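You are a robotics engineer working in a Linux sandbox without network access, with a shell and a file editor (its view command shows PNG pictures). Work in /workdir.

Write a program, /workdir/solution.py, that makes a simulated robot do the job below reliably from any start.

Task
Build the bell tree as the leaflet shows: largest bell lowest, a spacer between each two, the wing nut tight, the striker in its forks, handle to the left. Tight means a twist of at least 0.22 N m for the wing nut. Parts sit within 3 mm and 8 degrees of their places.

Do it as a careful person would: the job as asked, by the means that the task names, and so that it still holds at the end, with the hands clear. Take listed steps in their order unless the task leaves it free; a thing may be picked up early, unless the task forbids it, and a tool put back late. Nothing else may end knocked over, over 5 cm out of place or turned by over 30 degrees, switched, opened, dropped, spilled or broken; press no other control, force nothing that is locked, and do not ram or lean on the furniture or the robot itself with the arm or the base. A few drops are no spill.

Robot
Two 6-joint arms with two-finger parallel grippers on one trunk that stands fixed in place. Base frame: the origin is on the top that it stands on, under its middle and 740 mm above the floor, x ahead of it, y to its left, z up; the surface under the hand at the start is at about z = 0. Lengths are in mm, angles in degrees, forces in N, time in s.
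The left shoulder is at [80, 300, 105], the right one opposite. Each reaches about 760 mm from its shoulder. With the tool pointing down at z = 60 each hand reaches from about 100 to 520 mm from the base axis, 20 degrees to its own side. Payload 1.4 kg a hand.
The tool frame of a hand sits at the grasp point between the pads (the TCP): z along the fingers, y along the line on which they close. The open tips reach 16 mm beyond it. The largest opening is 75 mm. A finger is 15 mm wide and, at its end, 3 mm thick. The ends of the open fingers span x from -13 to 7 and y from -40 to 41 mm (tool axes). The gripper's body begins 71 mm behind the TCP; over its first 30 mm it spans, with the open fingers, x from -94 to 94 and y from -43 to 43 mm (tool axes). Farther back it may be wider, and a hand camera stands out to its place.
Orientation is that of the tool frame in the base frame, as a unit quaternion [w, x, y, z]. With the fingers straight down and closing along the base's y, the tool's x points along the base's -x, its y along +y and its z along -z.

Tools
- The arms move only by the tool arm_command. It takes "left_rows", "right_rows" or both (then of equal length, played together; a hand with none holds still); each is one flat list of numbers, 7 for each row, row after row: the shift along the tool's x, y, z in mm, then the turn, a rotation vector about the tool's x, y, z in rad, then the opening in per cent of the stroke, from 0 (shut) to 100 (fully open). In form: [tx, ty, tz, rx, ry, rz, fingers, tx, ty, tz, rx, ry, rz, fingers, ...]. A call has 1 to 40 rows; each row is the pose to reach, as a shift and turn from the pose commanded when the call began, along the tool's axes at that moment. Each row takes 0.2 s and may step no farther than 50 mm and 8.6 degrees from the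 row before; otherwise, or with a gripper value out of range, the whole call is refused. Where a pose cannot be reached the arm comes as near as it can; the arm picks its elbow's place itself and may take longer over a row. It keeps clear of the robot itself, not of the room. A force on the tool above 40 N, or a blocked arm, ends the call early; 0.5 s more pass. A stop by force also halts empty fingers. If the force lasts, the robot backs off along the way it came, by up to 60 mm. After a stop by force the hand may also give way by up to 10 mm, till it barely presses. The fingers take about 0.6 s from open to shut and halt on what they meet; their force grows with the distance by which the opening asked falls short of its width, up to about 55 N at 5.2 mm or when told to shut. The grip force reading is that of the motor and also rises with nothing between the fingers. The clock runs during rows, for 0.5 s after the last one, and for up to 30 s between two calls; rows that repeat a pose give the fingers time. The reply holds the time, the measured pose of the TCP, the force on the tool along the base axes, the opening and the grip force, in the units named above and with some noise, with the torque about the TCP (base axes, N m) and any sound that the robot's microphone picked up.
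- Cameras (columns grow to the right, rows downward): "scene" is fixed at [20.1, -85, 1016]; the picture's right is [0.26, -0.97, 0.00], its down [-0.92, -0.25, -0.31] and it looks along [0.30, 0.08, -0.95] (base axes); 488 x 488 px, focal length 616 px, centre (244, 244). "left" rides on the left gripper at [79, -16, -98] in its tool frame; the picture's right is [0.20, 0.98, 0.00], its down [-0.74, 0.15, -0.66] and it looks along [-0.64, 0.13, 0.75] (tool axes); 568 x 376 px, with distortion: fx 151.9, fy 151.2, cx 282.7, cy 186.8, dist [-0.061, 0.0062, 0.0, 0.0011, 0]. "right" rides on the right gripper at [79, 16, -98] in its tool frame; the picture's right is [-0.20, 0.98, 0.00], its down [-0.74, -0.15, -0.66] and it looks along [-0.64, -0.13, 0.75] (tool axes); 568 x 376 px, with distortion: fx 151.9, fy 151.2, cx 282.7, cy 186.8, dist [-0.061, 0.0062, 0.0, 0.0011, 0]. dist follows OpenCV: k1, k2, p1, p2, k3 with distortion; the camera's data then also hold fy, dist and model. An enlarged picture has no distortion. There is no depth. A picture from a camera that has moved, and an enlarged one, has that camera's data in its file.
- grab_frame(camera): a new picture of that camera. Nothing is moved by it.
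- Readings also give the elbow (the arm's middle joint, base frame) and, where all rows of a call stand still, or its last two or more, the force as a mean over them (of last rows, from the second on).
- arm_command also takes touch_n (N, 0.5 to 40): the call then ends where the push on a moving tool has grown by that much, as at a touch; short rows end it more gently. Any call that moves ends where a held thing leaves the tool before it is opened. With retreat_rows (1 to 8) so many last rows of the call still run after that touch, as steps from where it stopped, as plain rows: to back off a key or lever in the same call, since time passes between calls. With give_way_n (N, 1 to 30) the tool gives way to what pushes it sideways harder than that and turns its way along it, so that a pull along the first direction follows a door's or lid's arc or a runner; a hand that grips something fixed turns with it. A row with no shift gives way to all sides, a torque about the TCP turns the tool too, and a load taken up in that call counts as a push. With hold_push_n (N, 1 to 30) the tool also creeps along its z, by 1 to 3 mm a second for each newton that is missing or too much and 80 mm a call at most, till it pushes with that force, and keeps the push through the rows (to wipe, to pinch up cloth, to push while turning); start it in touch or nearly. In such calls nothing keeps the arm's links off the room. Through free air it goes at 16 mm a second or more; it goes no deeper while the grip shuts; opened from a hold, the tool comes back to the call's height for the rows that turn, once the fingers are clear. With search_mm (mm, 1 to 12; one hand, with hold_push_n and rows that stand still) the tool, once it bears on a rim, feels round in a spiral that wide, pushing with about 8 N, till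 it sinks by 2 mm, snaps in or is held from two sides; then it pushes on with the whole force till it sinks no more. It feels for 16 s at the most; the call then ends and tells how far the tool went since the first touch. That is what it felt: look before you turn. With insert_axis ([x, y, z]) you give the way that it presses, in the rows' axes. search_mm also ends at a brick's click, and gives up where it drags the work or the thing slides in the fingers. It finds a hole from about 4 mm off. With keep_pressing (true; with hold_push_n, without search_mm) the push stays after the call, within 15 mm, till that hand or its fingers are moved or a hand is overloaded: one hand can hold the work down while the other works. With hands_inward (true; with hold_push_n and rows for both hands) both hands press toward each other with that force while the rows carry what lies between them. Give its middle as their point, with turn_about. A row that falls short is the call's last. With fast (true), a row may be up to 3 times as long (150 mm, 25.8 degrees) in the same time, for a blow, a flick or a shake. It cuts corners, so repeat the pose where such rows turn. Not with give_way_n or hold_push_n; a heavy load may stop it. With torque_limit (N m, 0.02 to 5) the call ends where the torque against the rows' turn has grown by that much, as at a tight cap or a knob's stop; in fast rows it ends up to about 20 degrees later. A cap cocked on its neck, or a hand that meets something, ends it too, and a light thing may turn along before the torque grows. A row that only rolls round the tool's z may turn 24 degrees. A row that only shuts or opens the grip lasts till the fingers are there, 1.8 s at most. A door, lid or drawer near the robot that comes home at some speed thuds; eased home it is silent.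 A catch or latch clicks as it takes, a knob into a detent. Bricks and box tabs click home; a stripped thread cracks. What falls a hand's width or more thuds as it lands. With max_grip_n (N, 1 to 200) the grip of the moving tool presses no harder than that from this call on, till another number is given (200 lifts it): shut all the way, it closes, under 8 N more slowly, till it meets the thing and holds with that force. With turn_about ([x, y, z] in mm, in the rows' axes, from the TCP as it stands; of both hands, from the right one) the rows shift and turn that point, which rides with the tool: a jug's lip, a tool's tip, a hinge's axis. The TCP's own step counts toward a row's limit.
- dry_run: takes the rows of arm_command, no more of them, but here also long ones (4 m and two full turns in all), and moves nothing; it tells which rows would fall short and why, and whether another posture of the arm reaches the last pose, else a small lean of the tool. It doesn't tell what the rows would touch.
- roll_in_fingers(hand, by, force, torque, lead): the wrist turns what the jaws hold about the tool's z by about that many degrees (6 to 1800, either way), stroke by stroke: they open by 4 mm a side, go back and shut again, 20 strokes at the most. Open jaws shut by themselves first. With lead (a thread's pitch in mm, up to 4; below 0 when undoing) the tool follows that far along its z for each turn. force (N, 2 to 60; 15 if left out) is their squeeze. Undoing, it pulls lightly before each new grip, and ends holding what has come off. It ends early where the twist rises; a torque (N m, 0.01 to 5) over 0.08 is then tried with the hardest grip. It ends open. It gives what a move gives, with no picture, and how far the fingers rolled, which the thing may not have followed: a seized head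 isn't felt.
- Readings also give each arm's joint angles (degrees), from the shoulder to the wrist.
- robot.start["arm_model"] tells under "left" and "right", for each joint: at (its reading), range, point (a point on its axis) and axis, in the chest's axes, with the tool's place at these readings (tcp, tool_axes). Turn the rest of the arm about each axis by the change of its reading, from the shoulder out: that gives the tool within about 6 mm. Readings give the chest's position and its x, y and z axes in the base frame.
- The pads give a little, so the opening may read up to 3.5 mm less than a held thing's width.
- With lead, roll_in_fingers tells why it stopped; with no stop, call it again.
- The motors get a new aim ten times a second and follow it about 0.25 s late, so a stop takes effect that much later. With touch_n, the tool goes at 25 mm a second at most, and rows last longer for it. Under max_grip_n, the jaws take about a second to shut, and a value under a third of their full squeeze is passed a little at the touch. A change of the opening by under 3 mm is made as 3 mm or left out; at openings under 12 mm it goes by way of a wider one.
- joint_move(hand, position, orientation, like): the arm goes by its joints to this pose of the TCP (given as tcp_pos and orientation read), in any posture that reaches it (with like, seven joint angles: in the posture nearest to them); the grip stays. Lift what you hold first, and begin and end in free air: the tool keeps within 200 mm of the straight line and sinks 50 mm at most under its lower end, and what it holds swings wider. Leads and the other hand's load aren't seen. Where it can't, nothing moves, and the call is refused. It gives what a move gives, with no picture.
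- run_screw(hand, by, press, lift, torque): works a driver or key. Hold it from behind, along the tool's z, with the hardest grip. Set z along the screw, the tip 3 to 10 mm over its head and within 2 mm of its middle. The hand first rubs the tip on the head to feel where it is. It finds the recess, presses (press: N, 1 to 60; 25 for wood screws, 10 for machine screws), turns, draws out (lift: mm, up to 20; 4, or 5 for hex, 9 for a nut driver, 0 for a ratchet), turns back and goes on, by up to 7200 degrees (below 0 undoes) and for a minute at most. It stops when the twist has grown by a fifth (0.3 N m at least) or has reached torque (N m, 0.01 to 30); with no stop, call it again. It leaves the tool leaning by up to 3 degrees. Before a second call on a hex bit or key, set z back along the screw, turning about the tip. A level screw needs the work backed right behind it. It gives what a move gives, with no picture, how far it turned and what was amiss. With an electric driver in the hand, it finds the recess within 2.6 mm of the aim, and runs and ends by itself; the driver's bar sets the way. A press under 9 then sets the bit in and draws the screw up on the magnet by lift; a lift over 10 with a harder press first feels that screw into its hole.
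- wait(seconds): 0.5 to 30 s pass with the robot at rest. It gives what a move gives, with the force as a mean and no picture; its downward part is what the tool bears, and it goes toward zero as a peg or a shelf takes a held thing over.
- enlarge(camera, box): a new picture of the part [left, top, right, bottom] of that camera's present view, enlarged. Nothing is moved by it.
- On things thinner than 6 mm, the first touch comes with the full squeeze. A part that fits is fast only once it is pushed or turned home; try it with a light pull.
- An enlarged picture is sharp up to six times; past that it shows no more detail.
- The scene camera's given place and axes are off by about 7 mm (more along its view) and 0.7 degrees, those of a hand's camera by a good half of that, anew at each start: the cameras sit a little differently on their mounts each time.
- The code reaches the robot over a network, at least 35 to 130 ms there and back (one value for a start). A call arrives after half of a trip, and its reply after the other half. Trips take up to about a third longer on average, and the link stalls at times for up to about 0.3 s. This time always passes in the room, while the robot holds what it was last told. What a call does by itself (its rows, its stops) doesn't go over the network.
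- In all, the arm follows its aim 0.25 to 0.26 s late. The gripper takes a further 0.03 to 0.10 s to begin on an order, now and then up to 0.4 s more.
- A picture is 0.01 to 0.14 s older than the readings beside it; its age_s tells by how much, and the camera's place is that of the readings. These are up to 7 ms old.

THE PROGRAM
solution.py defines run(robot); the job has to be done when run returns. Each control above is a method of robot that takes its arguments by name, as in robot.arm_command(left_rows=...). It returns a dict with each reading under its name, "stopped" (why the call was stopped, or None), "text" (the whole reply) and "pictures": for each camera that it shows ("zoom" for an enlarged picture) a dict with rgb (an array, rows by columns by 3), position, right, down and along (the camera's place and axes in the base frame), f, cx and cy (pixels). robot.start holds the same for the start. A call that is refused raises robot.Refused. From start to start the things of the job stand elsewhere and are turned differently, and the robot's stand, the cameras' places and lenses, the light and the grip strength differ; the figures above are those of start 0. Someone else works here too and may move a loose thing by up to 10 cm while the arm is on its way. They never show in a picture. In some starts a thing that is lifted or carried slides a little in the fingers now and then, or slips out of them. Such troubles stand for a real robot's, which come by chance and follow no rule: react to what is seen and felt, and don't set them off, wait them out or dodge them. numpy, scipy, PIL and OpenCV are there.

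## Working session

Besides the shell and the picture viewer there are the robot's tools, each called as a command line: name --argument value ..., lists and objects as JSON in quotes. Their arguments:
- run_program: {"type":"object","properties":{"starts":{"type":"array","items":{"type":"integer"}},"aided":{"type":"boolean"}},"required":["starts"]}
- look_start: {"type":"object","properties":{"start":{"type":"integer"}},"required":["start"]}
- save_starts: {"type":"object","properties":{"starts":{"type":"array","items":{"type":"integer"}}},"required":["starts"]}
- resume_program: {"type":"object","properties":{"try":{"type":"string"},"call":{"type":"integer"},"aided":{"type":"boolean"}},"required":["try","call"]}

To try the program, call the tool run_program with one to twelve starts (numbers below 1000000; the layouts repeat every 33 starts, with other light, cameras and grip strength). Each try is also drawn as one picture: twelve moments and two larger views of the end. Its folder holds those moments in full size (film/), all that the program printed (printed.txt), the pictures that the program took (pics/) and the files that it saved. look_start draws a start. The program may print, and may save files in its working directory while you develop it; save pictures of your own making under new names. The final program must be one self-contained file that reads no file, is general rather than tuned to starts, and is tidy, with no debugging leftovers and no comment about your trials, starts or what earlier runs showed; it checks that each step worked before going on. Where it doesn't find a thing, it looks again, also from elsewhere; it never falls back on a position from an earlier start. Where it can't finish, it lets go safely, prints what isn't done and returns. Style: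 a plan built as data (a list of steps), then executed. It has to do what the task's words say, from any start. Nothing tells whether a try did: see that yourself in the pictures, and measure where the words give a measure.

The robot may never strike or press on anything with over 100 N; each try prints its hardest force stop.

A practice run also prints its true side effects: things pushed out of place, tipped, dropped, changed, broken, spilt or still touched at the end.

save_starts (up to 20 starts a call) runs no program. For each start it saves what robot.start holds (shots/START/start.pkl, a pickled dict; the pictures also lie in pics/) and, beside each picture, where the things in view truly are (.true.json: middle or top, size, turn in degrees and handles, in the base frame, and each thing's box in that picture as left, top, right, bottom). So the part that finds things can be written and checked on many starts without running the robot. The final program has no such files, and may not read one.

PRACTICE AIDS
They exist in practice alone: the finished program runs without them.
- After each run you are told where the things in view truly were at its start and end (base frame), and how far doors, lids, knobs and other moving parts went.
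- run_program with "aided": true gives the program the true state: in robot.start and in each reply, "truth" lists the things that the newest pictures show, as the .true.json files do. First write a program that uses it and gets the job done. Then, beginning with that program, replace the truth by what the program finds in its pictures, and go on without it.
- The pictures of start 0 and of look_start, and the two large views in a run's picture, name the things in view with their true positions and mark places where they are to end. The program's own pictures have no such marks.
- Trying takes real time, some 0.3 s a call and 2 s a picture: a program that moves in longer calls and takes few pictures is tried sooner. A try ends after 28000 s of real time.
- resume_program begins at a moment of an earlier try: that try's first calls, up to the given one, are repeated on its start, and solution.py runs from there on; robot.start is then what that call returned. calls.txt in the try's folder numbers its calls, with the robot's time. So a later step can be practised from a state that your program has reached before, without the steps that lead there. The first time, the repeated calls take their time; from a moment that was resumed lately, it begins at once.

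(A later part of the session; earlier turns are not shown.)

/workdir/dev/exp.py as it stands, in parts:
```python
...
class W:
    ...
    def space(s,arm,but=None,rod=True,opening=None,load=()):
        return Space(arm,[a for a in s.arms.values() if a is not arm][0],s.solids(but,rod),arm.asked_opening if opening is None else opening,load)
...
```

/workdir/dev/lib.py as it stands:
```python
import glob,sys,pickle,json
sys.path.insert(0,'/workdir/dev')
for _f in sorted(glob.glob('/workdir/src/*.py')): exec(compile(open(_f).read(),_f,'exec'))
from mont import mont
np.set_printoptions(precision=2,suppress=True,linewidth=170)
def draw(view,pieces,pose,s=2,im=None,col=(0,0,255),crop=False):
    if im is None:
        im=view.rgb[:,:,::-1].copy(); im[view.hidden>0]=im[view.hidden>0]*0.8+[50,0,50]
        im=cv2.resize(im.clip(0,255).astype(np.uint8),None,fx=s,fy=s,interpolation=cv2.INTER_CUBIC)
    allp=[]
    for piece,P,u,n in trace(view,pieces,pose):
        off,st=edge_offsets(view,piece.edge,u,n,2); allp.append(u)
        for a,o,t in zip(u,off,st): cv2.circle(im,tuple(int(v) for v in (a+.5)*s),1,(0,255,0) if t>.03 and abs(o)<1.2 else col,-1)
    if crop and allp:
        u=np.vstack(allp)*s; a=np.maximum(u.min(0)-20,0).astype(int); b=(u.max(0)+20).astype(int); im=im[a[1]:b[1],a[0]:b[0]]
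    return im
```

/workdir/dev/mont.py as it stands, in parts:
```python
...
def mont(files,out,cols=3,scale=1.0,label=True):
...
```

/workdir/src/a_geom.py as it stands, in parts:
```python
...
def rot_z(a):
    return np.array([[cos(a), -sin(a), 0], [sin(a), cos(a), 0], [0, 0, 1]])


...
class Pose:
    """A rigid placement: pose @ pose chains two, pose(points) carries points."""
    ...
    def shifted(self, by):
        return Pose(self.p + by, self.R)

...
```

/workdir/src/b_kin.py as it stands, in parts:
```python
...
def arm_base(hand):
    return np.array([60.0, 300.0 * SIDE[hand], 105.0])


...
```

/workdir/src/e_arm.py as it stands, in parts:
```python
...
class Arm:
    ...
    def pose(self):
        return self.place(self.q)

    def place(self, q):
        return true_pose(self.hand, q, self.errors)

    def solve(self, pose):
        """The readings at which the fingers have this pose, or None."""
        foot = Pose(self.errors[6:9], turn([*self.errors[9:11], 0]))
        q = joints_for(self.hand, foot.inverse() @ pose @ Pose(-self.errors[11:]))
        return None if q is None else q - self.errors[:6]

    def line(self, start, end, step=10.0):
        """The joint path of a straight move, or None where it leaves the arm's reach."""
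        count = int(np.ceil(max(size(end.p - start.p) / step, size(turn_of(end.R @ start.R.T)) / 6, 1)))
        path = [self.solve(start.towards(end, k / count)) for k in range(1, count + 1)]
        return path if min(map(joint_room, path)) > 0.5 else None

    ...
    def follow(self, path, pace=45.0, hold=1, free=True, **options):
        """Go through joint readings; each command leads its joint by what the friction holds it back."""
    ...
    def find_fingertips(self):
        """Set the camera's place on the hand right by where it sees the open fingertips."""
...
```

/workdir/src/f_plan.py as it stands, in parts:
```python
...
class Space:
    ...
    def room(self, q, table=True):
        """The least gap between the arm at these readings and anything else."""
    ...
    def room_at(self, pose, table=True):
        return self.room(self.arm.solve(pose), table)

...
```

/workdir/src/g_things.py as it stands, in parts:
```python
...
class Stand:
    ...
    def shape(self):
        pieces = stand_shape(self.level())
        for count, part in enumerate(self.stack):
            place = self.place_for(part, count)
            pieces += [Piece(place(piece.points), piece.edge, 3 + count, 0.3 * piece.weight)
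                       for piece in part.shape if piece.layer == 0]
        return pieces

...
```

```bash
cd /workdir
cat > solution.py <<'E'
import sys; sys.path.insert(0,'/workdir/dev')
from exp import *
def run(robot):
    arms=[Arm(robot,h) for h in SIDE]; out=[]
    def snap(arm,tag):
        r=robot.enlarge(camera=arm.hand,box=[0,0,568,376] if arm.lens['rgb'].shape[1]==568 else [0,0,*arm.lens['rgb'].shape[1::-1]]); p=r['pictures']['zoom']
        out.append(dict(tag=tag,hand=arm.hand,pic=p,qs=[a.q for a in arms],mount=(arm.mount.p,arm.mount.R),truth=r.get('truth')))
    for a in arms: snap(a,'start')
    for a in arms:
        s=SIDE[a.hand]; base=arm_base(a.hand)*[1,1,0]
        a.go(Pose([*a.pose.p[:2],255],aim(0,32)),pace=40); snap(a,'lift')
        a.follow([a.solve(Pose(base+[220,0,255],aim(0,25)))],hold=2); a.find_fingertips(); snap(a,'back')
    for a in arms:
        s=SIDE[a.hand]; base=arm_base(a.hand)*[1,1,0]
        a.follow([a.solve(Pose(base+rot_z(-40*s)@[220,0,255],aim(-40*s,25)))],hold=2); snap(a,'in')
        a.follow([a.solve(Pose(base+rot_z(-20*s)@[250,0,255],aim(-20*s,25)@rot_z(90*s)))],hold=2); snap(a,'roll')
        a.follow([a.solve(Pose(base+rot_z(30*s)@[210,0,235],aim(30*s,25)))],hold=2); snap(a,'park')
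    pickle.dump(out,open('views.pkl','wb'))
E
cat > /tmp/t.py <<'E'
import sys; sys.path.insert(0,'dev')
from exp import *
class Rb:
    def __init__(s,k): s.start=pickle.load(open(f'/workdir/shots/{k}/start.pkl','rb'))
for k in range(33):
    w=W(Rb(k),k); o=[]
    for a in w.arms.values():
        s=SIDE[a.hand]; base=arm_base(a.hand)*[1,1,0]; sp=w.space(a)
        o.append([round(sp.room(a.q)),round(min(sp.room(q) for q in a.line(a.pose,Pose([*a.pose.p[:2],255],aim(0,32)))))]+[round(sp.room_at(p)) for p in (Pose([*a.pose.p[:2],255],aim(0,32)),Pose(base+[220,0,255],aim(0,25)),Pose(base+rot_z(-40*s)@[220,0,255],aim(-40*s,25)),Pose(base+rot_z(-20*s)@[250,0,255],aim(-20*s,25)@rot_z(90*s)),Pose(base+rot_z(30*s)@[210,0,235],aim(30*s,25)))])
    print(k,o,w.robot.start['pictures']['left']['rgb'].shape,round(w.robot.start['pictures']['left']['f']),w.arms['left'].pose.p.round(),w.arms['right'].pose.p.round())
E
python3 /tmp/t.py
```

```text
0 [[44, 51, 76, 70, 70, 67, 66], [67, 68, 76, 70, 70, 67, 66]] (376, 568, 3) 152 [398. 294. 114.] [ 398. -295.  125.]
1 [[56, 62, 76, 70, 70, 67, 66], [67, 68, 76, 70, 70, 67, 66]] (376, 568, 3) 152 [397. 294. 118.] [ 398. -294.  125.]
2 [[62, 68, 76, 70, 70, 67, 66], [67, 68, 76, 70, 70, 67, 66]] (376, 568, 3) 152 [397. 294. 117.] [ 399. -295.  125.]
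3 [[39, 41, 64, 70, 70, 20, 66], [11, 10, 65, 70, 70, 67, 66]] (376, 568, 3) 152 [307. 295. 180.] [ 398. -303.  128.]
4 [[15, 18, 76, 70, 70, 67, 66], [10, 9, 64, 70, 70, 67, 66]] (376, 568, 3) 152 [398. 294. 126.] [ 398. -294.  127.]
5 [[59, 62, 76, 70, 70, 67, 66], [45, 46, 76, 70, 70, 67, 66]] (376, 568, 3) 152 [398. 295. 117.] [ 398. -294.  125.]
6 [[67, 68, 76, 70, 70, 67, 66], [63, 68, 76, 70, 70, 67, 66]] (376, 568, 3) 152 [398. 295. 118.] [ 398. -294.  125.]
7 [[17, 20, 74, 70, 70, 67, 66], [67, 68, 76, 70, 70, 67, 66]] (376, 568, 3) 152 [397. 294. 118.] [ 398. -294.  125.]
8 [[1, 7, 68, 70, 70, 67, 66], [67, 68, 76, 70, 70, 67, 66]] (376, 568, 3) 152 [305. 294. 122.] [ 398. -294.  125.]
9 [[67, 68, 76, 70, 70, 67, 66], [67, 68, 76, 70, 70, 67, 66]] (376, 568, 3) 152 [398. 294. 130.] [ 398. -295.  126.]
10 [[-13, 0, 68, 70, 70, 67, 66], [67, 68, 76, 70, 70, 61, 66]] (376, 568, 3) 152 [305. 295. 128.] [ 398. -295.  125.]
11 [[67, 68, 76, 70, 70, 67, 66], [67, 68, 76, 70, 70, 67, 66]] (376, 568, 3) 152 [398. 294. 119.] [ 398. -294.  125.]
12 [[67, 68, 76, 70, 70, 67, 66], [67, 68, 76, 70, 70, 67, 66]] (376, 568, 3) 152 [397. 294. 118.] [ 398. -294.  126.]
13 [[57, 62, 76, 70, 70, 67, 66], [67, 68, 76, 70, 70, 67, 66]] (376, 568, 3) 152 [398. 295. 118.] [ 398. -295.  125.]
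14 [[67, 68, 76, 70, 70, 67, 66], [67, 68, 76, 70, 70, 67, 66]] (376, 568, 3) 152 [397. 294. 114.] [ 397. -294.  125.]
15 [[33, 36, 76, 70, 70, 67, 66], [67, 68, 76, 70, 70, 67, 66]] (376, 568, 3) 152 [398. 294. 116.] [ 398. -295.  124.]
16 [[67, 68, 76, 70, 70, 67, 66], [67, 68, 76, 70, 70, 67, 66]] (376, 568, 3) 152 [397. 293. 117.] [ 397. -294.  125.]
17 [[42, 47, 76, 70, 70, 67, 66], [51, 54, 76, 70, 70, 67, 66]] (376, 568, 3) 152 [398. 294. 117.] [ 398. -295.  125.]
18 [[-16, -13, 58, 70, 70, 67, 66], [67, 68, 76, 70, 70, 67, 66]] (376, 568, 3) 152 [387. 220. 128.] [ 399. -295.  125.]
19 [[26, 30, 76, 70, 70, 67, 66], [67, 68, 76, 70, 70, 67, 66]] (376, 568, 3) 152 [397. 294. 118.] [ 398. -294.  125.]
20 [[67, 68, 76, 70, 70, 67, 66], [67, 68, 76, 70, 70, 67, 66]] (376, 568, 3) 152 [397. 295. 118.] [ 398. -294.  125.]
21 [[44, 47, 68, 70, 70, 58, 66], [60, 61, 76, 70, 70, 67, 66]] (376, 568, 3) 152 [306. 295. 138.] [ 398. -294.  125.]
22 [[48, 49, 76, 70, 70, 67, 66], [23, 29, 76, 70, 70, 67, 66]] (376, 568, 3) 152 [397. 294. 118.] [ 397. -294.  124.]
23 [[50, 58, 76, 70, 70, 67, 66], [67, 68, 76, 70, 70, 67, 66]] (376, 568, 3) 152 [397. 294. 107.] [ 398. -294.  124.]
24 [[67, 68, 76, 70, 70, 67, 66], [67, 68, 76, 70, 70, 67, 66]] (376, 568, 3) 152 [398. 294. 113.] [ 397. -295.  125.]
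25 [[67, 68, 76, 70, 70, 67, 66], [67, 68, 76, 70, 70, 67, 66]] (376, 568, 3) 152 [398. 295. 117.] [ 398. -295.  125.]
26 [[35, 37, 76, 70, 70, 67, 66], [11, 13, 71, 70, 70, 67, 66]] (376, 568, 3) 152 [398. 294. 118.] [ 399. -294.  125.]
27 [[1, 4, 59, 70, 70, 43, 66], [20, 26, 69, 70, 70, 67, 66]] (376, 568, 3) 152 [306. 294. 138.] [ 399. -299.  128.]
28 [[47, 53, 76, 70, 70, 67, 66], [67, 68, 76, 70, 70, 67, 66]] (376, 568, 3) 152 [398. 294. 116.] [ 399. -294.  124.]
29 [[-17, -7, 68, 70, 70, 67, 66], [67, 68, 76, 70, 70, 67, 66]] (376, 568, 3) 152 [306. 294. 120.] [ 398. -294.  125.]
30 [[58, 66, 76, 70, 67, 67, 66], [67, 68, 76, 70, 70, 67, 66]] (376, 568, 3) 152 [398. 294. 112.] [ 396. -294.  129.]Traceback (most recent call last):
  File "/tmp/t.py", line 9, in <module>
    o.append([round(sp.room(a.q)),round(min(sp.room(q) for q in a.line(a.pose,Pose([*a.pose.p[:2],255],aim(0,32)))))]+[round(sp.room_at(p)) for p in (Pose([*a.pose.p[:2],255],aim(0,32)),Pose(base+[220,0,255],aim(0,25)),Pose(base+rot_z(-40*s)@[220,0,255],aim(-40*s,25)),Pose(base+rot_z(-20*s)@[250,0,255],aim(-20*s,25)@rot_z(90*s)),Pose(base+rot_z(30*s)@[210,0,235],aim(30*s,25)))])
                                                                ~~~~~~^^^^^^^^^^^^^^^^^^^^^^^^^^^^^^^^^^^^^^^^^^^^
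TypeError: 'NoneType' object is not iterable
```

```bash
cd /workdir; cat > /tmp/t.py <<'E'
import sys; sys.path.insert(0,'dev')
from exp import *
class Rb:
    def __init__(s,k): s.start=pickle.load(open(f'/workdir/shots/{k}/start.pkl','rb'))
for k in range(33):
    w=W(Rb(k),k); o=[]
    for a in w.arms.values():
        sp=w.space(a); r=[round(sp.room(a.q-[0,d,0,0,0,0])) for d in range(0,31,5)]
        if min(r)<30 or abs(a.pose.p[0]-398)>5: print(k,a.hand,a.q.round(),a.pose.p.round(),r,a.place(a.q-[0,30,0,0,0,0]).p.round())
E
python3 /tmp/t.py
```

```text
3 left [  1. -21. 111.  61.  90.   1.] [307. 295. 180.] [39, 53, 54, 48, 43, 39, 36] [240. 296. 283.]
3 right [-0. 25. 74. 82. 90. -0.] [ 398. -303.  128.] [11, 7, 3, 15, 41, 67, 76] [ 344. -303.  284.]
4 left [ 1. 25. 74. 82. 89.  1.] [398. 294. 126.] [15, 24, 34, 49, 74, 76, 76] [345. 294. 282.]
4 right [ 1. 25. 74. 82. 89.  1.] [ 398. -294.  127.] [10, 7, 6, 17, 43, 70, 76] [ 344. -295.  283.]
7 left [ 1. 25. 76. 80. 89.  1.] [397. 294. 118.] [17, 25, 33, 43, 65, 76, 76] [349. 294. 275.]
8 left [  1.   4. 101.  75.  89.   1.] [305. 294. 122.] [1, 12, 30, 51, 66, 66, 60] [266. 295. 232.]
10 left [  1.   4. 100.  76.  89.   1.] [305. 295. 128.] [-13, 7, 20, 38, 63, 66, 60] [264. 295. 238.]
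18 left [12. 24. 75. 81. 89. 12.] [387. 220. 128.] [-16, -9, 6, 39, 65, 76, 76] [335. 231. 283.]
19 left [ 1. 25. 76. 79. 89.  1.] [397. 294. 118.] [26, 39, 59, 74, 76, 76, 76] [348. 294. 274.]
21 left [ 1.  4. 98. 79. 89.  1.] [306. 295. 138.] [44, 51, 59, 69, 70, 66, 60] [259. 296. 246.]
22 right [ 1. 25. 74. 82. 89.  1.] [ 397. -294.  124.] [23, 39, 62, 74, 76, 76, 76] [ 345. -295.  280.]
26 right [ 1. 25. 74. 81. 89.  1.] [ 399. -294.  125.] [11, 20, 32, 39, 58, 76, 76] [ 346. -294.  281.]
27 left [ 1.  4. 98. 79. 89.  1.] [306. 294. 138.] [1, 8, 16, 26, 46, 66, 60] [259. 295. 247.]
27 right [ 0. 26. 72. 83. 90.  0.] [ 399. -299.  128.] [20, 27, 28, 36, 57, 76, 76] [ 345. -299.  284.]
29 left [  1.   4. 102.  75.  89.   1.] [306. 294. 120.] [-17, 7, 19, 35, 58, 66, 60] [268. 295. 231.]
31 right [-55.   2. 102.  77.  90. -54.] [ 177. -527.  127.] [76, 76, 75, 72, 69, 64, 58] [ 153. -493.  241.]
32 right [ 0. 26. 74. 82. 89.  1.] [ 398. -295.  124.] [22, 36, 60, 74, 76, 76, 76] [ 345. -295.  281.]
```

```bash
cd /workdir; cat > solution.py <<'E'
import sys; sys.path.insert(0,'/workdir/dev')
from exp import *
def run(robot):
    arms=[Arm(robot,h) for h in SIDE]; out=[]
    def snap(arm,tag):
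        r=robot.enlarge(camera=arm.hand,box=[0,0,568,376]); p=r['pictures']['zoom']
        out.append(dict(tag=tag,hand=arm.hand,pic=p,qs=[a.q for a in arms],mount=(arm.mount.p,arm.mount.R),truth=r.get('truth')))
    for a in arms: snap(a,'start')
    for a in arms:
        s=SIDE[a.hand]; base=arm_base(a.hand)*[1,1,0]
        up=a.line(a.pose,a.pose.shifted(30*Z)) or [a.q]
        a.follow(up+[up[-1]-[0,28,0,0,0,0]],hold=2); snap(a,'lift')
        a.follow([a.solve(Pose(base+[220,0,255],aim(0,25)))],hold=2); a.find_fingertips(); snap(a,'back')
    for a in arms:
        s=SIDE[a.hand]; base=arm_base(a.hand)*[1,1,0]
        a.follow([a.solve(Pose(base+rot_z(-40*s)@[220,0,255],aim(-40*s,25)))],hold=2); snap(a,'in')
        a.follow([a.solve(Pose(base+rot_z(-20*s)@[230,0,255],aim(-20*s,25)@rot_z(90*s)))],hold=2); snap(a,'roll')
        a.follow([a.solve(Pose(base+rot_z(30*s)@[210,0,235],aim(30*s,25)))],hold=2); snap(a,'park')
    pickle.dump(out,open('views.pkl','wb'))
E
```

```text
(no output)
```

run_program --starts '[0,1,3,4,13,18,20,27,28,30,31,32]' --aided true

```text
start 0: the program ran to its end; ended at 35 s after 26 calls; force stops 0; side effects: none; picture: runs/020_start0/film.png
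truly, at the start (base frame, mm): bell tree stand middle [368.0, 7.0, 89.0], turned -159.0 degrees; cup bell middle [400.0, -170.0, 18.0], turned -91.0 degrees; spacer middle [152.0, 54.0, 5.0], turned -121.0 degrees; cup bell middle [427.0, 324.0, 17.0], turned -125.0 degrees; spacer middle [251.0, 159.0, 5.0], turned -77.0 degrees; cup bell middle [307.0, -288.0, 16.0], turned -7.0 degrees; spacer middle [323.0, 151.0, 5.0], turned 88.0 degrees; cup bell middle [426.0, 174.0, 15.0], turned 132.0 degrees; spacer middle [288.0, 333.0, 5.0], turned -54.0 degrees; cup bell middle [459.0, -291.0, 14.0], turned -70.0 degrees; spacer middle [110.0, 234.0, 5.0], turned -125.0 degrees; cup bell middle [299.0, -172.0, 13.0], turned -81.0 degrees; striker middle [160.0, -180.0, 7.0], turned -106.0 degrees; wing nut middle [186.0, 219.0, 9.0], turned 178.0 degrees; leaflet middle [598.0, 23.0, 133.0], turned -89.0 degrees
truly, at the end (base frame, mm): bell tree stand middle [368.0, 7.0, 89.0], turned -159.0 degrees; cup bell middle [400.0, -170.0, 18.0], turned -91.0 degrees; spacer middle [152.0, 54.0, 5.0], turned -121.0 degrees; cup bell middle [427.0, 324.0, 17.0], turned -125.0 degrees; spacer middle [251.0, 159.0, 5.0], turned -77.0 degrees; cup bell middle [307.0, -288.0, 16.0], turned -7.0 degrees; spacer middle [323.0, 151.0, 5.0], turned 88.0 degrees; cup bell middle [426.0, 174.0, 15.0], turned 132.0 degrees; spacer middle [288.0, 333.0, 5.0], turned -54.0 degrees; cup bell middle [459.0, -291.0, 14.0], turned -70.0 degrees; spacer middle [110.0, 234.0, 5.0], turned -125.0 degrees; cup bell middle [299.0, -172.0, 13.0], turned -81.0 degrees; striker middle [160.0, -180.0, 7.0], turned -106.0 degrees; wing nut middle [186.0, 219.0, 9.0], turned 178.0 degrees

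start 1: the program ran to its end; ended at 37 s after 26 calls; force stops 0; side effects: none; picture: runs/020_start1/film.png
truly, at the start (base frame, mm): bell tree stand middle [178.0, -12.0, 89.0], turned -123.0 degrees; cup bell middle [382.0, -53.0, 18.0], turned -53.0 degrees; spacer middle [267.0, 147.0, 5.0], turned -158.0 degrees; cup bell middle [332.0, 349.0, 17.0], turned -17.0 degrees; spacer middle [242.0, 195.0, 5.0], turned -85.0 degrees; cup bell middle [314.0, -289.0, 16.0], turned -91.0 degrees; spacer middle [196.0, 176.0, 5.0], turned -93.0 degrees; cup bell middle [350.0, 90.0, 15.0], turned -121.0 degrees; spacer middle [120.0, 172.0, 5.0], turned 67.0 degrees; cup bell middle [523.0, -296.0, 14.0], turned -78.0 degrees; spacer middle [149.0, 355.0, 5.0], turned -120.0 degrees; cup bell middle [378.0, -181.0, 13.0], turned -79.0 degrees; striker middle [237.0, -257.0, 7.0], turned -92.0 degrees; wing nut middle [336.0, 203.0, 9.0], turned -35.0 degrees; leaflet middle [623.0, 63.0, 133.0], turned -85.0 degrees
truly, at the end (base frame, mm): bell tree stand middle [178.0, -12.0, 89.0], turned -123.0 degrees; cup bell middle [382.0, -53.0, 18.0], turned -53.0 degrees; spacer middle [267.0, 147.0, 5.0], turned -158.0 degrees; cup bell middle [332.0, 349.0, 17.0], turned -17.0 degrees; spacer middle [242.0, 195.0, 5.0], turned -85.0 degrees; cup bell middle [314.0, -289.0, 16.0], turned -91.0 degrees; spacer middle [196.0, 176.0, 5.0], turned -93.0 degrees; cup bell middle [350.0, 90.0, 15.0], turned -121.0 degrees; spacer middle [120.0, 172.0, 5.0], turned 67.0 degrees; cup bell middle [523.0, -296.0, 14.0], turned -78.0 degrees; spacer middle [149.0, 355.0, 5.0], turned -120.0 degrees; cup bell middle [378.0, -181.0, 13.0], turned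 -79.0 degrees; striker middle [237.0, -257.0, 7.0], turned -92.0 degrees; wing nut middle [336.0, 203.0, 9.0], turned -35.0 degrees

start 3: the program ran to its end; ended at 36 s after 26 calls; force stops 0; side effects: none; picture: runs/020_start3/film.png
truly, at the start (base frame, mm): bell tree stand middle [377.0, -280.0, 89.0], turned -5.0 degrees; cup bell middle [621.0, -293.0, 18.0], turned -37.0 degrees; spacer middle [225.0, -332.0, 5.0], turned -72.0 degrees; cup bell middle [164.0, -4.0, 17.0], turned -31.0 degrees; cup bell middle [552.0, -472.0, 16.0], turned -50.0 degrees; cup bell middle [256.0, -78.0, 15.0], turned -28.0 degrees; spacer middle [130.0, -147.0, 5.0], turned -79.0 degrees; cup bell middle [698.0, -395.0, 14.0], turned -23.0 degrees; spacer middle [107.0, -193.0, 5.0], turned -42.0 degrees; cup bell middle [498.0, -394.0, 13.0], turned -46.0 degrees; striker middle [351.0, -541.0, 7.0], turned -82.0 degrees; wing nut middle [237.0, -189.0, 11.0], turned -17.0 degrees; leaflet middle [505.0, 30.0, 133.0], turned -54.0 degrees
truly, at the end (base frame, mm): bell tree stand middle [377.0, -280.0, 89.0], turned -5.0 degrees; cup bell middle [621.0, -293.0, 18.0], turned -37.0 degrees; spacer middle [225.0, -332.0, 5.0], turned -72.0 degrees; cup bell middle [164.0, -4.0, 17.0], turned -31.0 degrees; cup bell middle [552.0, -472.0, 16.0], turned -50.0 degrees; cup bell middle [256.0, -78.0, 15.0], turned -28.0 degrees; spacer middle [130.0, -147.0, 5.0], turned -79.0 degrees; cup bell middle [698.0, -395.0, 14.0], turned -23.0 degrees; spacer middle [107.0, -193.0, 5.0], turned -42.0 degrees; cup bell middle [498.0, -394.0, 13.0], turned -46.0 degrees; striker middle [351.0, -541.0, 7.0], turned -82.0 degrees; wing nut middle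 [237.0, -189.0, 11.0], turned -17.0 degrees

start 4: the program ran to its end; ended at 36 s after 26 calls; force stops 0; side effects: none; picture: runs/020_start4/film.png
truly, at the start (base frame, mm): bell tree stand middle [399.0, -263.0, 89.0], turned 112.0 degrees; cup bell middle [587.0, -199.0, 18.0], turned -25.0 degrees; spacer middle [368.0, -93.0, 5.0], turned -63.0 degrees; cup bell middle [254.0, 90.0, 17.0], turned -27.0 degrees; cup bell middle [621.0, -402.0, 16.0], turned -40.0 degrees; spacer middle [318.0, -129.0, 5.0], turned -11.0 degrees; cup bell middle [340.0, -1.0, 15.0], turned -49.0 degrees; spacer middle [224.0, -1.0, 5.0], turned -2.0 degrees; cup bell middle [743.0, -298.0, 14.0], turned 30.0 degrees; spacer middle [93.0, -134.0, 5.0], turned -57.0 degrees; cup bell middle [550.0, -343.0, 13.0], turned -33.0 degrees; striker middle [526.0, -441.0, 7.0], turned -40.0 degrees; wing nut middle [213.0, -162.0, 9.0], turned 141.0 degrees; leaflet middle [636.0, 46.0, 133.0], turned -35.0 degrees
truly, at the end (base frame, mm): bell tree stand middle [399.0, -263.0, 89.0], turned 112.0 degrees; cup bell middle [587.0, -199.0, 18.0], turned -25.0 degrees; spacer middle [368.0, -93.0, 5.0], turned -63.0 degrees; cup bell middle [254.0, 90.0, 17.0], turned -27.0 degrees; spacer middle [218.0, -269.0, 5.0], turned -48.0 degrees; cup bell middle [621.0, -402.0, 16.0], turned -40.0 degrees; spacer middle [318.0, -129.0, 5.0], turned -11.0 degrees; cup bell middle [340.0, -1.0, 15.0], turned -49.0 degrees; spacer middle [224.0, -1.0, 5.0], turned -2.0 degrees; cup bell middle [743.0, -298.0, 14.0], turned 30.0 degrees; spacer middle [93.0, -134.0, 5.0], turned -57.0 degrees; cup bell middle [550.0, -343.0, 13.0], turned -33.0 degrees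; striker middle [526.0, -441.0, 7.0], turned -40.0 degrees; wing nut middle [213.0, -162.0, 9.0], turned 141.0 degrees

start 13: the program ran to its end; ended at 36 s after 26 calls; force stops 0; side effects: none; picture: runs/020_start13/film.png
truly, at the start (base frame, mm): bell tree stand middle [305.0, 23.0, 89.0], turned -11.0 degrees; cup bell middle [436.0, -148.0, 18.0], turned -78.0 degrees; spacer middle [126.0, 117.0, 5.0], turned 78.0 degrees; cup bell middle [334.0, 386.0, 17.0], turned -92.0 degrees; spacer middle [233.0, 180.0, 5.0], turned -93.0 degrees; cup bell middle [306.0, -289.0, 16.0], turned -91.0 degrees; spacer middle [356.0, 273.0, 5.0], turned -113.0 degrees; cup bell middle [316.0, 191.0, 15.0], turned -72.0 degrees; spacer middle [132.0, 277.0, 5.0], turned -114.0 degrees; cup bell middle [415.0, -271.0, 14.0], turned -88.0 degrees; spacer middle [258.0, 311.0, 5.0], turned -71.0 degrees; cup bell middle [301.0, -131.0, 13.0], turned -84.0 degrees; striker middle [205.0, -186.0, 7.0], turned -73.0 degrees; wing nut middle [416.0, 168.0, 11.0], turned -121.0 degrees; leaflet middle [613.0, 109.0, 133.0], turned -88.0 degrees
truly, at the end (base frame, mm): bell tree stand middle [305.0, 23.0, 89.0], turned -11.0 degrees; cup bell middle [436.0, -148.0, 18.0], turned -78.0 degrees; spacer middle [126.0, 117.0, 5.0], turned 78.0 degrees; cup bell middle [334.0, 386.0, 17.0], turned -92.0 degrees; spacer middle [233.0, 180.0, 5.0], turned -93.0 degrees; cup bell middle [306.0, -289.0, 16.0], turned -91.0 degrees; spacer middle [356.0, 273.0, 5.0], turned -113.0 degrees; cup bell middle [316.0, 191.0, 15.0], turned -72.0 degrees; spacer middle [132.0, 277.0, 5.0], turned -114.0 degrees; cup bell middle [415.0, -271.0, 14.0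], turned -88.0 degrees; spacer middle [258.0, 311.0, 5.0], turned -71.0 degrees; cup bell middle [301.0, -131.0, 13.0], turned -84.0 degrees; striker middle [205.0, -186.0, 7.0], turned -73.0 degrees; wing nut middle [416.0, 168.0, 11.0], turned -121.0 degrees

start 18: the program ran to its end; ended at 34 s after 26 calls; force stops 0; side effects: none; picture: runs/020_start18/film.png
truly, at the start (base frame, mm): bell tree stand middle [321.0, -141.0, 89.0], turned -123.0 degrees; cup bell middle [579.0, -184.0, 18.0], turned -28.0 degrees; spacer middle [186.0, -103.0, 5.0], turned -26.0 degrees; cup bell middle [164.0, 140.0, 17.0], turned -120.0 degrees; spacer middle [116.0, -178.0, 5.0], turned 84.0 degrees; cup bell middle [562.0, -343.0, 16.0], turned -45.0 degrees; spacer middle [126.0, -111.0, 5.0], turned -38.0 degrees; cup bell middle [307.0, 77.0, 15.0], turned -70.0 degrees; spacer middle [103.0, -37.0, 5.0], turned -61.0 degrees; cup bell middle [641.0, -297.0, 14.0], turned -48.0 degrees; spacer middle [121.0, 53.0, 5.0], turned -47.0 degrees; cup bell middle [490.0, -270.0, 13.0], turned -45.0 degrees; striker middle [291.0, -370.0, 7.0], turned -84.0 degrees; wing nut middle [250.0, -9.0, 11.0], turned -47.0 degrees; leaflet middle [621.0, 67.0, 133.0], turned -51.0 degrees
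truly, at the end (base frame, mm): bell tree stand middle [321.0, -141.0, 89.0], turned -123.0 degrees; cup bell middle [579.0, -184.0, 18.0], turned -28.0 degrees; spacer middle [186.0, -103.0, 5.0], turned -26.0 degrees; cup bell middle [164.0, 140.0, 17.0], turned -120.0 degrees; spacer middle [116.0, -178.0, 5.0], turned 84.0 degrees; cup bell middle [562.0, -343.0, 16.0], turned -45.0 degrees; spacer middle [126.0, -111.0, 5.0], turned -38.0 degrees; cup bell middle [307.0, 77.0, 15.0], turned -70.0 degrees; spacer middle [103.0, -37.0, 5.0], turned -61.0 degrees; cup bell middle [641.0, -297.0, 14.0], turned -48.0 degrees; spacer middle [121.0, 53.0, 5.0], turned -47.0 degrees; cup bell middle [490.0, -270.0, 13.0], turned -45.0 degrees; striker middle [291.0, -370.0, 7.0], turned -84.0 degrees; wing nut middle [250.0, -9.0, 11.0], turned -47.0 degrees

start 20: the program ran to its end; ended at 35 s after 26 calls; force stops 0; side effects: none; picture: runs/020_start20/film.png
truly, at the start (base frame, mm): bell tree stand middle [335.0, 109.0, 89.0], turned 85.0 degrees; cup bell middle [399.0, -74.0, 18.0], turned -82.0 degrees; cup bell middle [383.0, 412.0, 17.0], turned -77.0 degrees; spacer middle [288.0, 260.0, 5.0], turned -116.0 degrees; cup bell middle [305.0, -190.0, 16.0], turned -90.0 degrees; spacer middle [291.0, 389.0, 5.0], turned -60.0 degrees; cup bell middle [411.0, 301.0, 15.0], turned -3.0 degrees; spacer middle [143.0, 290.0, 5.0], turned -83.0 degrees; cup bell middle [481.0, -209.0, 14.0], turned 24.0 degrees; spacer middle [108.0, 362.0, 5.0], turned -60.0 degrees; cup bell middle [165.0, -62.0, 13.0], turned -89.0 degrees; striker middle [234.0, -128.0, 7.0], turned -90.0 degrees; wing nut middle [315.0, 317.0, 11.0],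 turned -125.0 degrees; leaflet middle [612.0, 143.0, 133.0], turned -95.0 degrees
truly, at the end (base frame, mm): bell tree stand middle [335.0, 109.0, 89.0], turned 85.0 degrees; cup bell middle [399.0, -74.0, 18.0], turned -82.0 degrees; spacer middle [212.0, 128.0, 5.0], turned -120.0 degrees; cup bell middle [383.0, 412.0, 17.0], turned -77.0 degrees; spacer middle [288.0, 260.0, 5.0], turned -116.0 degrees; spacer middle [291.0, 389.0, 5.0], turned -60.0 degrees; cup bell middle [411.0, 301.0, 15.0], turned -3.0 degrees; spacer middle [143.0, 290.0, 5.0], turned -83.0 degrees; cup bell middle [481.0, -209.0, 14.0], turned 24.0 degrees; spacer middle [108.0, 362.0, 5.0], turned -60.0 degrees; wing nut middle [315.0, 317.0, 11.0], turned -125.0 degrees

start 27: the program ran to its end; ended at 35 s after 26 calls; force stops 0; side effects: none; picture: runs/020_start27/film.png
truly, at the start (base frame, mm): bell tree stand middle [394.0, -294.0, 89.0], turned -141.0 degrees; cup bell middle [647.0, -230.0, 18.0], turned -61.0 degrees; spacer middle [324.0, -180.0, 5.0], turned -26.0 degrees; cup bell middle [250.0, 105.0, 17.0], turned -59.0 degrees; spacer middle [313.0, -55.0, 5.0], turned 47.0 degrees; cup bell middle [663.0, -448.0, 16.0], turned -45.0 degrees; spacer middle [164.0, -203.0, 5.0], turned -30.0 degrees; cup bell middle [421.0, -46.0, 15.0], turned -97.0 degrees; spacer middle [237.0, -74.0, 5.0], turned -26.0 degrees; cup bell middle [712.0, -348.0, 14.0], turned -49.0 degrees; spacer middle [131.0, -65.0, 5.0], turned -34.0 degrees; cup bell middle [578.0, -351.0, 13.0], turned -29.0 degrees; striker middle [519.0, -459.0, 7.0], turned -19.0 degrees; wing nut middle [327.0, -111.0, 9.0], turned -69.0 degrees; leaflet middle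 [545.0, 81.0, 133.0], turned -48.0 degrees
truly, at the end (base frame, mm): bell tree stand middle [394.0, -294.0, 89.0], turned -141.0 degrees; cup bell middle [647.0, -230.0, 18.0], turned -61.0 degrees; spacer middle [324.0, -180.0, 5.0], turned -26.0 degrees; cup bell middle [250.0, 105.0, 17.0], turned -59.0 degrees; spacer middle [313.0, -55.0, 5.0], turned 47.0 degrees; cup bell middle [663.0, -448.0, 16.0], turned -45.0 degrees; spacer middle [164.0, -203.0, 5.0], turned -30.0 degrees; cup bell middle [421.0, -46.0, 15.0], turned -97.0 degrees; spacer middle [237.0, -74.0, 5.0], turned -26.0 degrees; cup bell middle [712.0, -348.0, 14.0], turned -49.0 degrees; spacer middle [131.0, -65.0, 5.0], turned -34.0 degrees; cup bell middle [578.0, -351.0, 13.0], turned -29.0 degrees; striker middle [519.0, -459.0, 7.0], turned -19.0 degrees; wing nut middle [327.0, -111.0, 9.0], turned -69.0 degrees

start 28: the program ran to its end; ended at 36 s after 26 calls; force stops 0; side effects: none; picture: runs/020_start28/film.png
truly, at the start (base frame, mm): bell tree stand middle [142.0, -32.0, 89.0], turned -97.0 degrees; cup bell middle [413.0, -105.0, 18.0], turned -65.0 degrees; spacer middle [187.0, 147.0, 5.0], turned -60.0 degrees; cup bell middle [424.0, 310.0, 17.0], turned -102.0 degrees; spacer middle [104.0, 131.0, 5.0], turned 179.0 degrees; cup bell middle [308.0, -306.0, 16.0], turned -86.0 degrees; spacer middle [327.0, 290.0, 5.0], turned -102.0 degrees; cup bell middle [324.0, 80.0, 15.0], turned -83.0 degrees; cup bell middle [527.0, -246.0, 14.0], turned -95.0 degrees; spacer middle [169.0, 352.0, 5.0], turned -56.0 degrees; cup bell middle [302.0, -220.0, 13.0], turned 89.0 degrees; striker middle [174.0, -254.0, 7.0], turned -89.0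 degrees; wing nut middle [283.0, 168.0, 11.0], turned -63.0 degrees; leaflet middle [622.0, 60.0, 133.0], turned -83.0 degrees
truly, at the end (base frame, mm): bell tree stand middle [142.0, -32.0, 89.0], turned -97.0 degrees; cup bell middle [413.0, -105.0, 18.0], turned -65.0 degrees; cup bell middle [424.0, 310.0, 17.0], turned -102.0 degrees; cup bell middle [308.0, -306.0, 16.0], turned -86.0 degrees; spacer middle [327.0, 290.0, 5.0], turned -102.0 degrees; cup bell middle [324.0, 80.0, 15.0], turned -83.0 degrees; spacer middle [172.0, 266.0, 5.0], turned -65.0 degrees; cup bell middle [527.0, -246.0, 14.0], turned -95.0 degrees; spacer middle [169.0, 352.0, 5.0], turned -56.0 degrees; cup bell middle [302.0, -220.0, 13.0], turned 89.0 degrees; striker middle [174.0, -254.0, 7.0], turned -89.0 degrees; wing nut middle [283.0, 168.0, 11.0], turned -63.0 degrees

start 30: the program ran to its end; ended at 36 s after 26 calls; force stops 0; side effects: none; picture: runs/020_start30/film.png
truly, at the start (base frame, mm): bell tree stand middle [212.0, 82.0, 89.0], turned -16.0 degrees; cup bell middle [393.0, 23.0, 18.0], turned -89.0 degrees; spacer middle [281.0, 275.0, 5.0], turned -130.0 degrees; cup bell middle [333.0, 437.0, 17.0], turned -97.0 degrees; spacer middle [216.0, 244.0, 5.0], turned -69.0 degrees; cup bell middle [397.0, -97.0, 16.0], turned -59.0 degrees; spacer middle [158.0, 231.0, 5.0], turned -96.0 degrees; cup bell middle [382.0, 152.0, 15.0], turned -128.0 degrees; spacer middle [283.0, 322.0, 5.0], turned -55.0 degrees; cup bell middle [462.0, -223.0, 14.0], turned -106.0 degrees; spacer middle [113.0, 434.0, 5.0], turned -103.0 degrees; cup bell middle [294.0, -122.0, 13.0], turned -88.0 degrees; striker middle [167.0, -111.0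, 7.0], turned -103.0 degrees; wing nut middle [168.0, 317.0, 11.0], turned -128.0 degrees; leaflet middle [608.0, 75.0, 133.0], turned -92.0 degrees
truly, at the end (base frame, mm): bell tree stand middle [212.0, 82.0, 89.0], turned -16.0 degrees; cup bell middle [393.0, 23.0, 18.0], turned -89.0 degrees; spacer middle [281.0, 275.0, 5.0], turned -130.0 degrees; cup bell middle [333.0, 437.0, 17.0], turned -97.0 degrees; cup bell middle [397.0, -97.0, 16.0], turned -59.0 degrees; cup bell middle [382.0, 152.0, 15.0], turned -128.0 degrees; spacer middle [283.0, 322.0, 5.0], turned -55.0 degrees; cup bell middle [462.0, -223.0, 14.0], turned -106.0 degrees; spacer middle [113.0, 434.0, 5.0], turned -103.0 degrees; cup bell middle [294.0, -122.0, 13.0], turned -88.0 degrees; striker middle [167.0, -111.0, 7.0], turned -103.0 degrees; wing nut middle [168.0, 317.0, 11.0], turned -128.0 degrees

start 31: the program ran to its end; ended at 37 s after 26 calls; force stops 0; side effects: none; picture: runs/020_start31/film.png
truly, at the start (base frame, mm): bell tree stand middle [419.0, -249.0, 89.0], turned -61.0 degrees; cup bell middle [666.0, -256.0, 18.0], turned -40.0 degrees; spacer middle [278.0, -306.0, 5.0], turned 158.0 degrees; cup bell middle [285.0, 123.0, 17.0], turned -39.0 degrees; spacer middle [313.0, -128.0, 5.0], turned 84.0 degrees; cup bell middle [647.0, -425.0, 16.0], turned -55.0 degrees; spacer middle [267.0, -40.0, 5.0], turned -74.0 degrees; cup bell middle [370.0, -26.0, 15.0], turned -50.0 degrees; spacer middle [104.0, -140.0, 5.0], turned -37.0 degrees; cup bell middle [778.0, -324.0, 14.0], turned -33.0 degrees; spacer middle [226.0, 46.0, 5.0], turned -12.0 degrees; cup bell middle [555.0, -326.0, 13.0], turned -40.0 degrees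; striker middle [366.0, -425.0, 7.0], turned -70.0 degrees; wing nut middle [246.0, -202.0, 9.0], turned 30.0 degrees; leaflet middle [706.0, 3.0, 133.0], turned -51.0 degrees
truly, at the end (base frame, mm): bell tree stand middle [419.0, -249.0, 89.0], turned -61.0 degrees; cup bell middle [666.0, -256.0, 18.0], turned -40.0 degrees; spacer middle [278.0, -306.0, 5.0], turned 158.0 degrees; cup bell middle [285.0, 123.0, 17.0], turned -39.0 degrees; spacer middle [313.0, -128.0, 5.0], turned 84.0 degrees; cup bell middle [647.0, -425.0, 16.0], turned -55.0 degrees; spacer middle [267.0, -40.0, 5.0], turned -74.0 degrees; cup bell middle [370.0, -26.0, 15.0], turned -50.0 degrees; spacer middle [104.0, -140.0, 5.0], turned -37.0 degrees; cup bell middle [778.0, -324.0, 14.0], turned -33.0 degrees; spacer middle [226.0, 46.0, 5.0], turned -12.0 degrees; cup bell middle [555.0, -326.0, 13.0], turned -40.0 degrees; striker middle [366.0, -425.0, 7.0], turned -70.0 degrees; wing nut middle [246.0, -202.0, 9.0], turned 30.0 degrees

start 32: the program ran to its end; ended at 35 s after 26 calls; force stops 0; side effects: none; picture: runs/020_start32/film.png
truly, at the start (base frame, mm): bell tree stand middle [288.0, -116.0, 89.0], turned -132.0 degrees; cup bell middle [400.0, -290.0, 18.0], turned -90.0 degrees; spacer middle [220.0, 34.0, 5.0], turned -70.0 degrees; cup bell middle [332.0, 260.0, 17.0], turned -56.0 degrees; spacer middle [298.0, 144.0, 5.0], turned -76.0 degrees; cup bell middle [317.0, -424.0, 16.0], turned -91.0 degrees; spacer middle [203.0, 165.0, 5.0], turned -92.0 degrees; cup bell middle [380.0, 122.0, 15.0], turned -100.0 degrees; spacer middle [155.0, 122.0, 5.0], turned -116.0 degrees; cup bell middle [434.0, -449.0, 14.0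], turned -83.0 degrees; spacer middle [172.0, 209.0, 5.0], turned -78.0 degrees; cup bell middle [294.0, -322.0, 13.0], turned -100.0 degrees; striker middle [231.0, -373.0, 7.0], turned -92.0 degrees; wing nut middle [305.0, 52.0, 11.0], turned -88.0 degrees; leaflet middle [592.0, -167.0, 133.0], turned -97.0 degrees
truly, at the end (base frame, mm): bell tree stand middle [288.0, -116.0, 89.0], turned -132.0 degrees; cup bell middle [400.0, -290.0, 18.0], turned -90.0 degrees; spacer middle [220.0, 34.0, 5.0], turned -70.0 degrees; cup bell middle [332.0, 260.0, 17.0], turned -56.0 degrees; spacer middle [298.0, 144.0, 5.0], turned -76.0 degrees; cup bell middle [317.0, -424.0, 16.0], turned -91.0 degrees; spacer middle [203.0, 165.0, 5.0], turned -92.0 degrees; cup bell middle [380.0, 122.0, 15.0], turned -100.0 degrees; spacer middle [155.0, 122.0, 5.0], turned -116.0 degrees; cup bell middle [434.0, -449.0, 14.0], turned -83.0 degrees; spacer middle [172.0, 209.0, 5.0], turned -78.0 degrees; cup bell middle [294.0, -322.0, 13.0], turned -100.0 degrees; striker middle [231.0, -373.0, 7.0], turned -92.0 degrees; wing nut middle [305.0, 52.0, 11.0], turned -88.0 degrees; leaflet middle [592.0, -167.0, 133.0], turned -97.0 degrees
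```

```bash
cd /workdir; ls runs
```

```text
002_start1
004_start0
005_start2
006_start0
007_start0
008_start0
009_start0
010_start0
011_start0
012_start0
013_start0
014_start0
015_start6
016_start6
017_start6
018_start6
019_start6
020_start0
020_start1
020_start13
020_start18
020_start20
020_start27
020_start28
020_start3
020_start30
020_start31
020_start32
020_start4
```

```bash
cd /workdir; cat > /tmp/t.py <<'E'
import sys; sys.path.insert(0,'dev')
from exp import *
ims=[]
for k in (3,20):
    vs=pickle.load(open(f'runs/020_start{k}/views.pkl','rb'))
    for v in vs:
        if v['tag'] in ('start','lift'): continue
        im=v['pic']['rgb'][:,:,::-1].copy(); cv2.putText(im,f"{k} {v['hand']} {v['tag']}",(3,14),0,.5,(0,0,255)); ims.append(im)
print({k:v for k,v in vs[0]['pic'].items() if k!='rgb'},vs[0]['pic']['rgb'].shape)
mont(ims,'/tmp/m.png',4,0.85)
E
python3 /tmp/t.py
```

```text
{'position': array([319.8, 279.5, 216.5]), 'right': array([-0.21,  0.98, -0.01]), 'down': array([0.74, 0.17, 0.65]), 'along': array([ 0.64,  0.13, -0.76]), 'f': 129.1, 'cx': 285.0, 'cy': 187.1, 'age_s': 0.035} (377, 568, 3)
```

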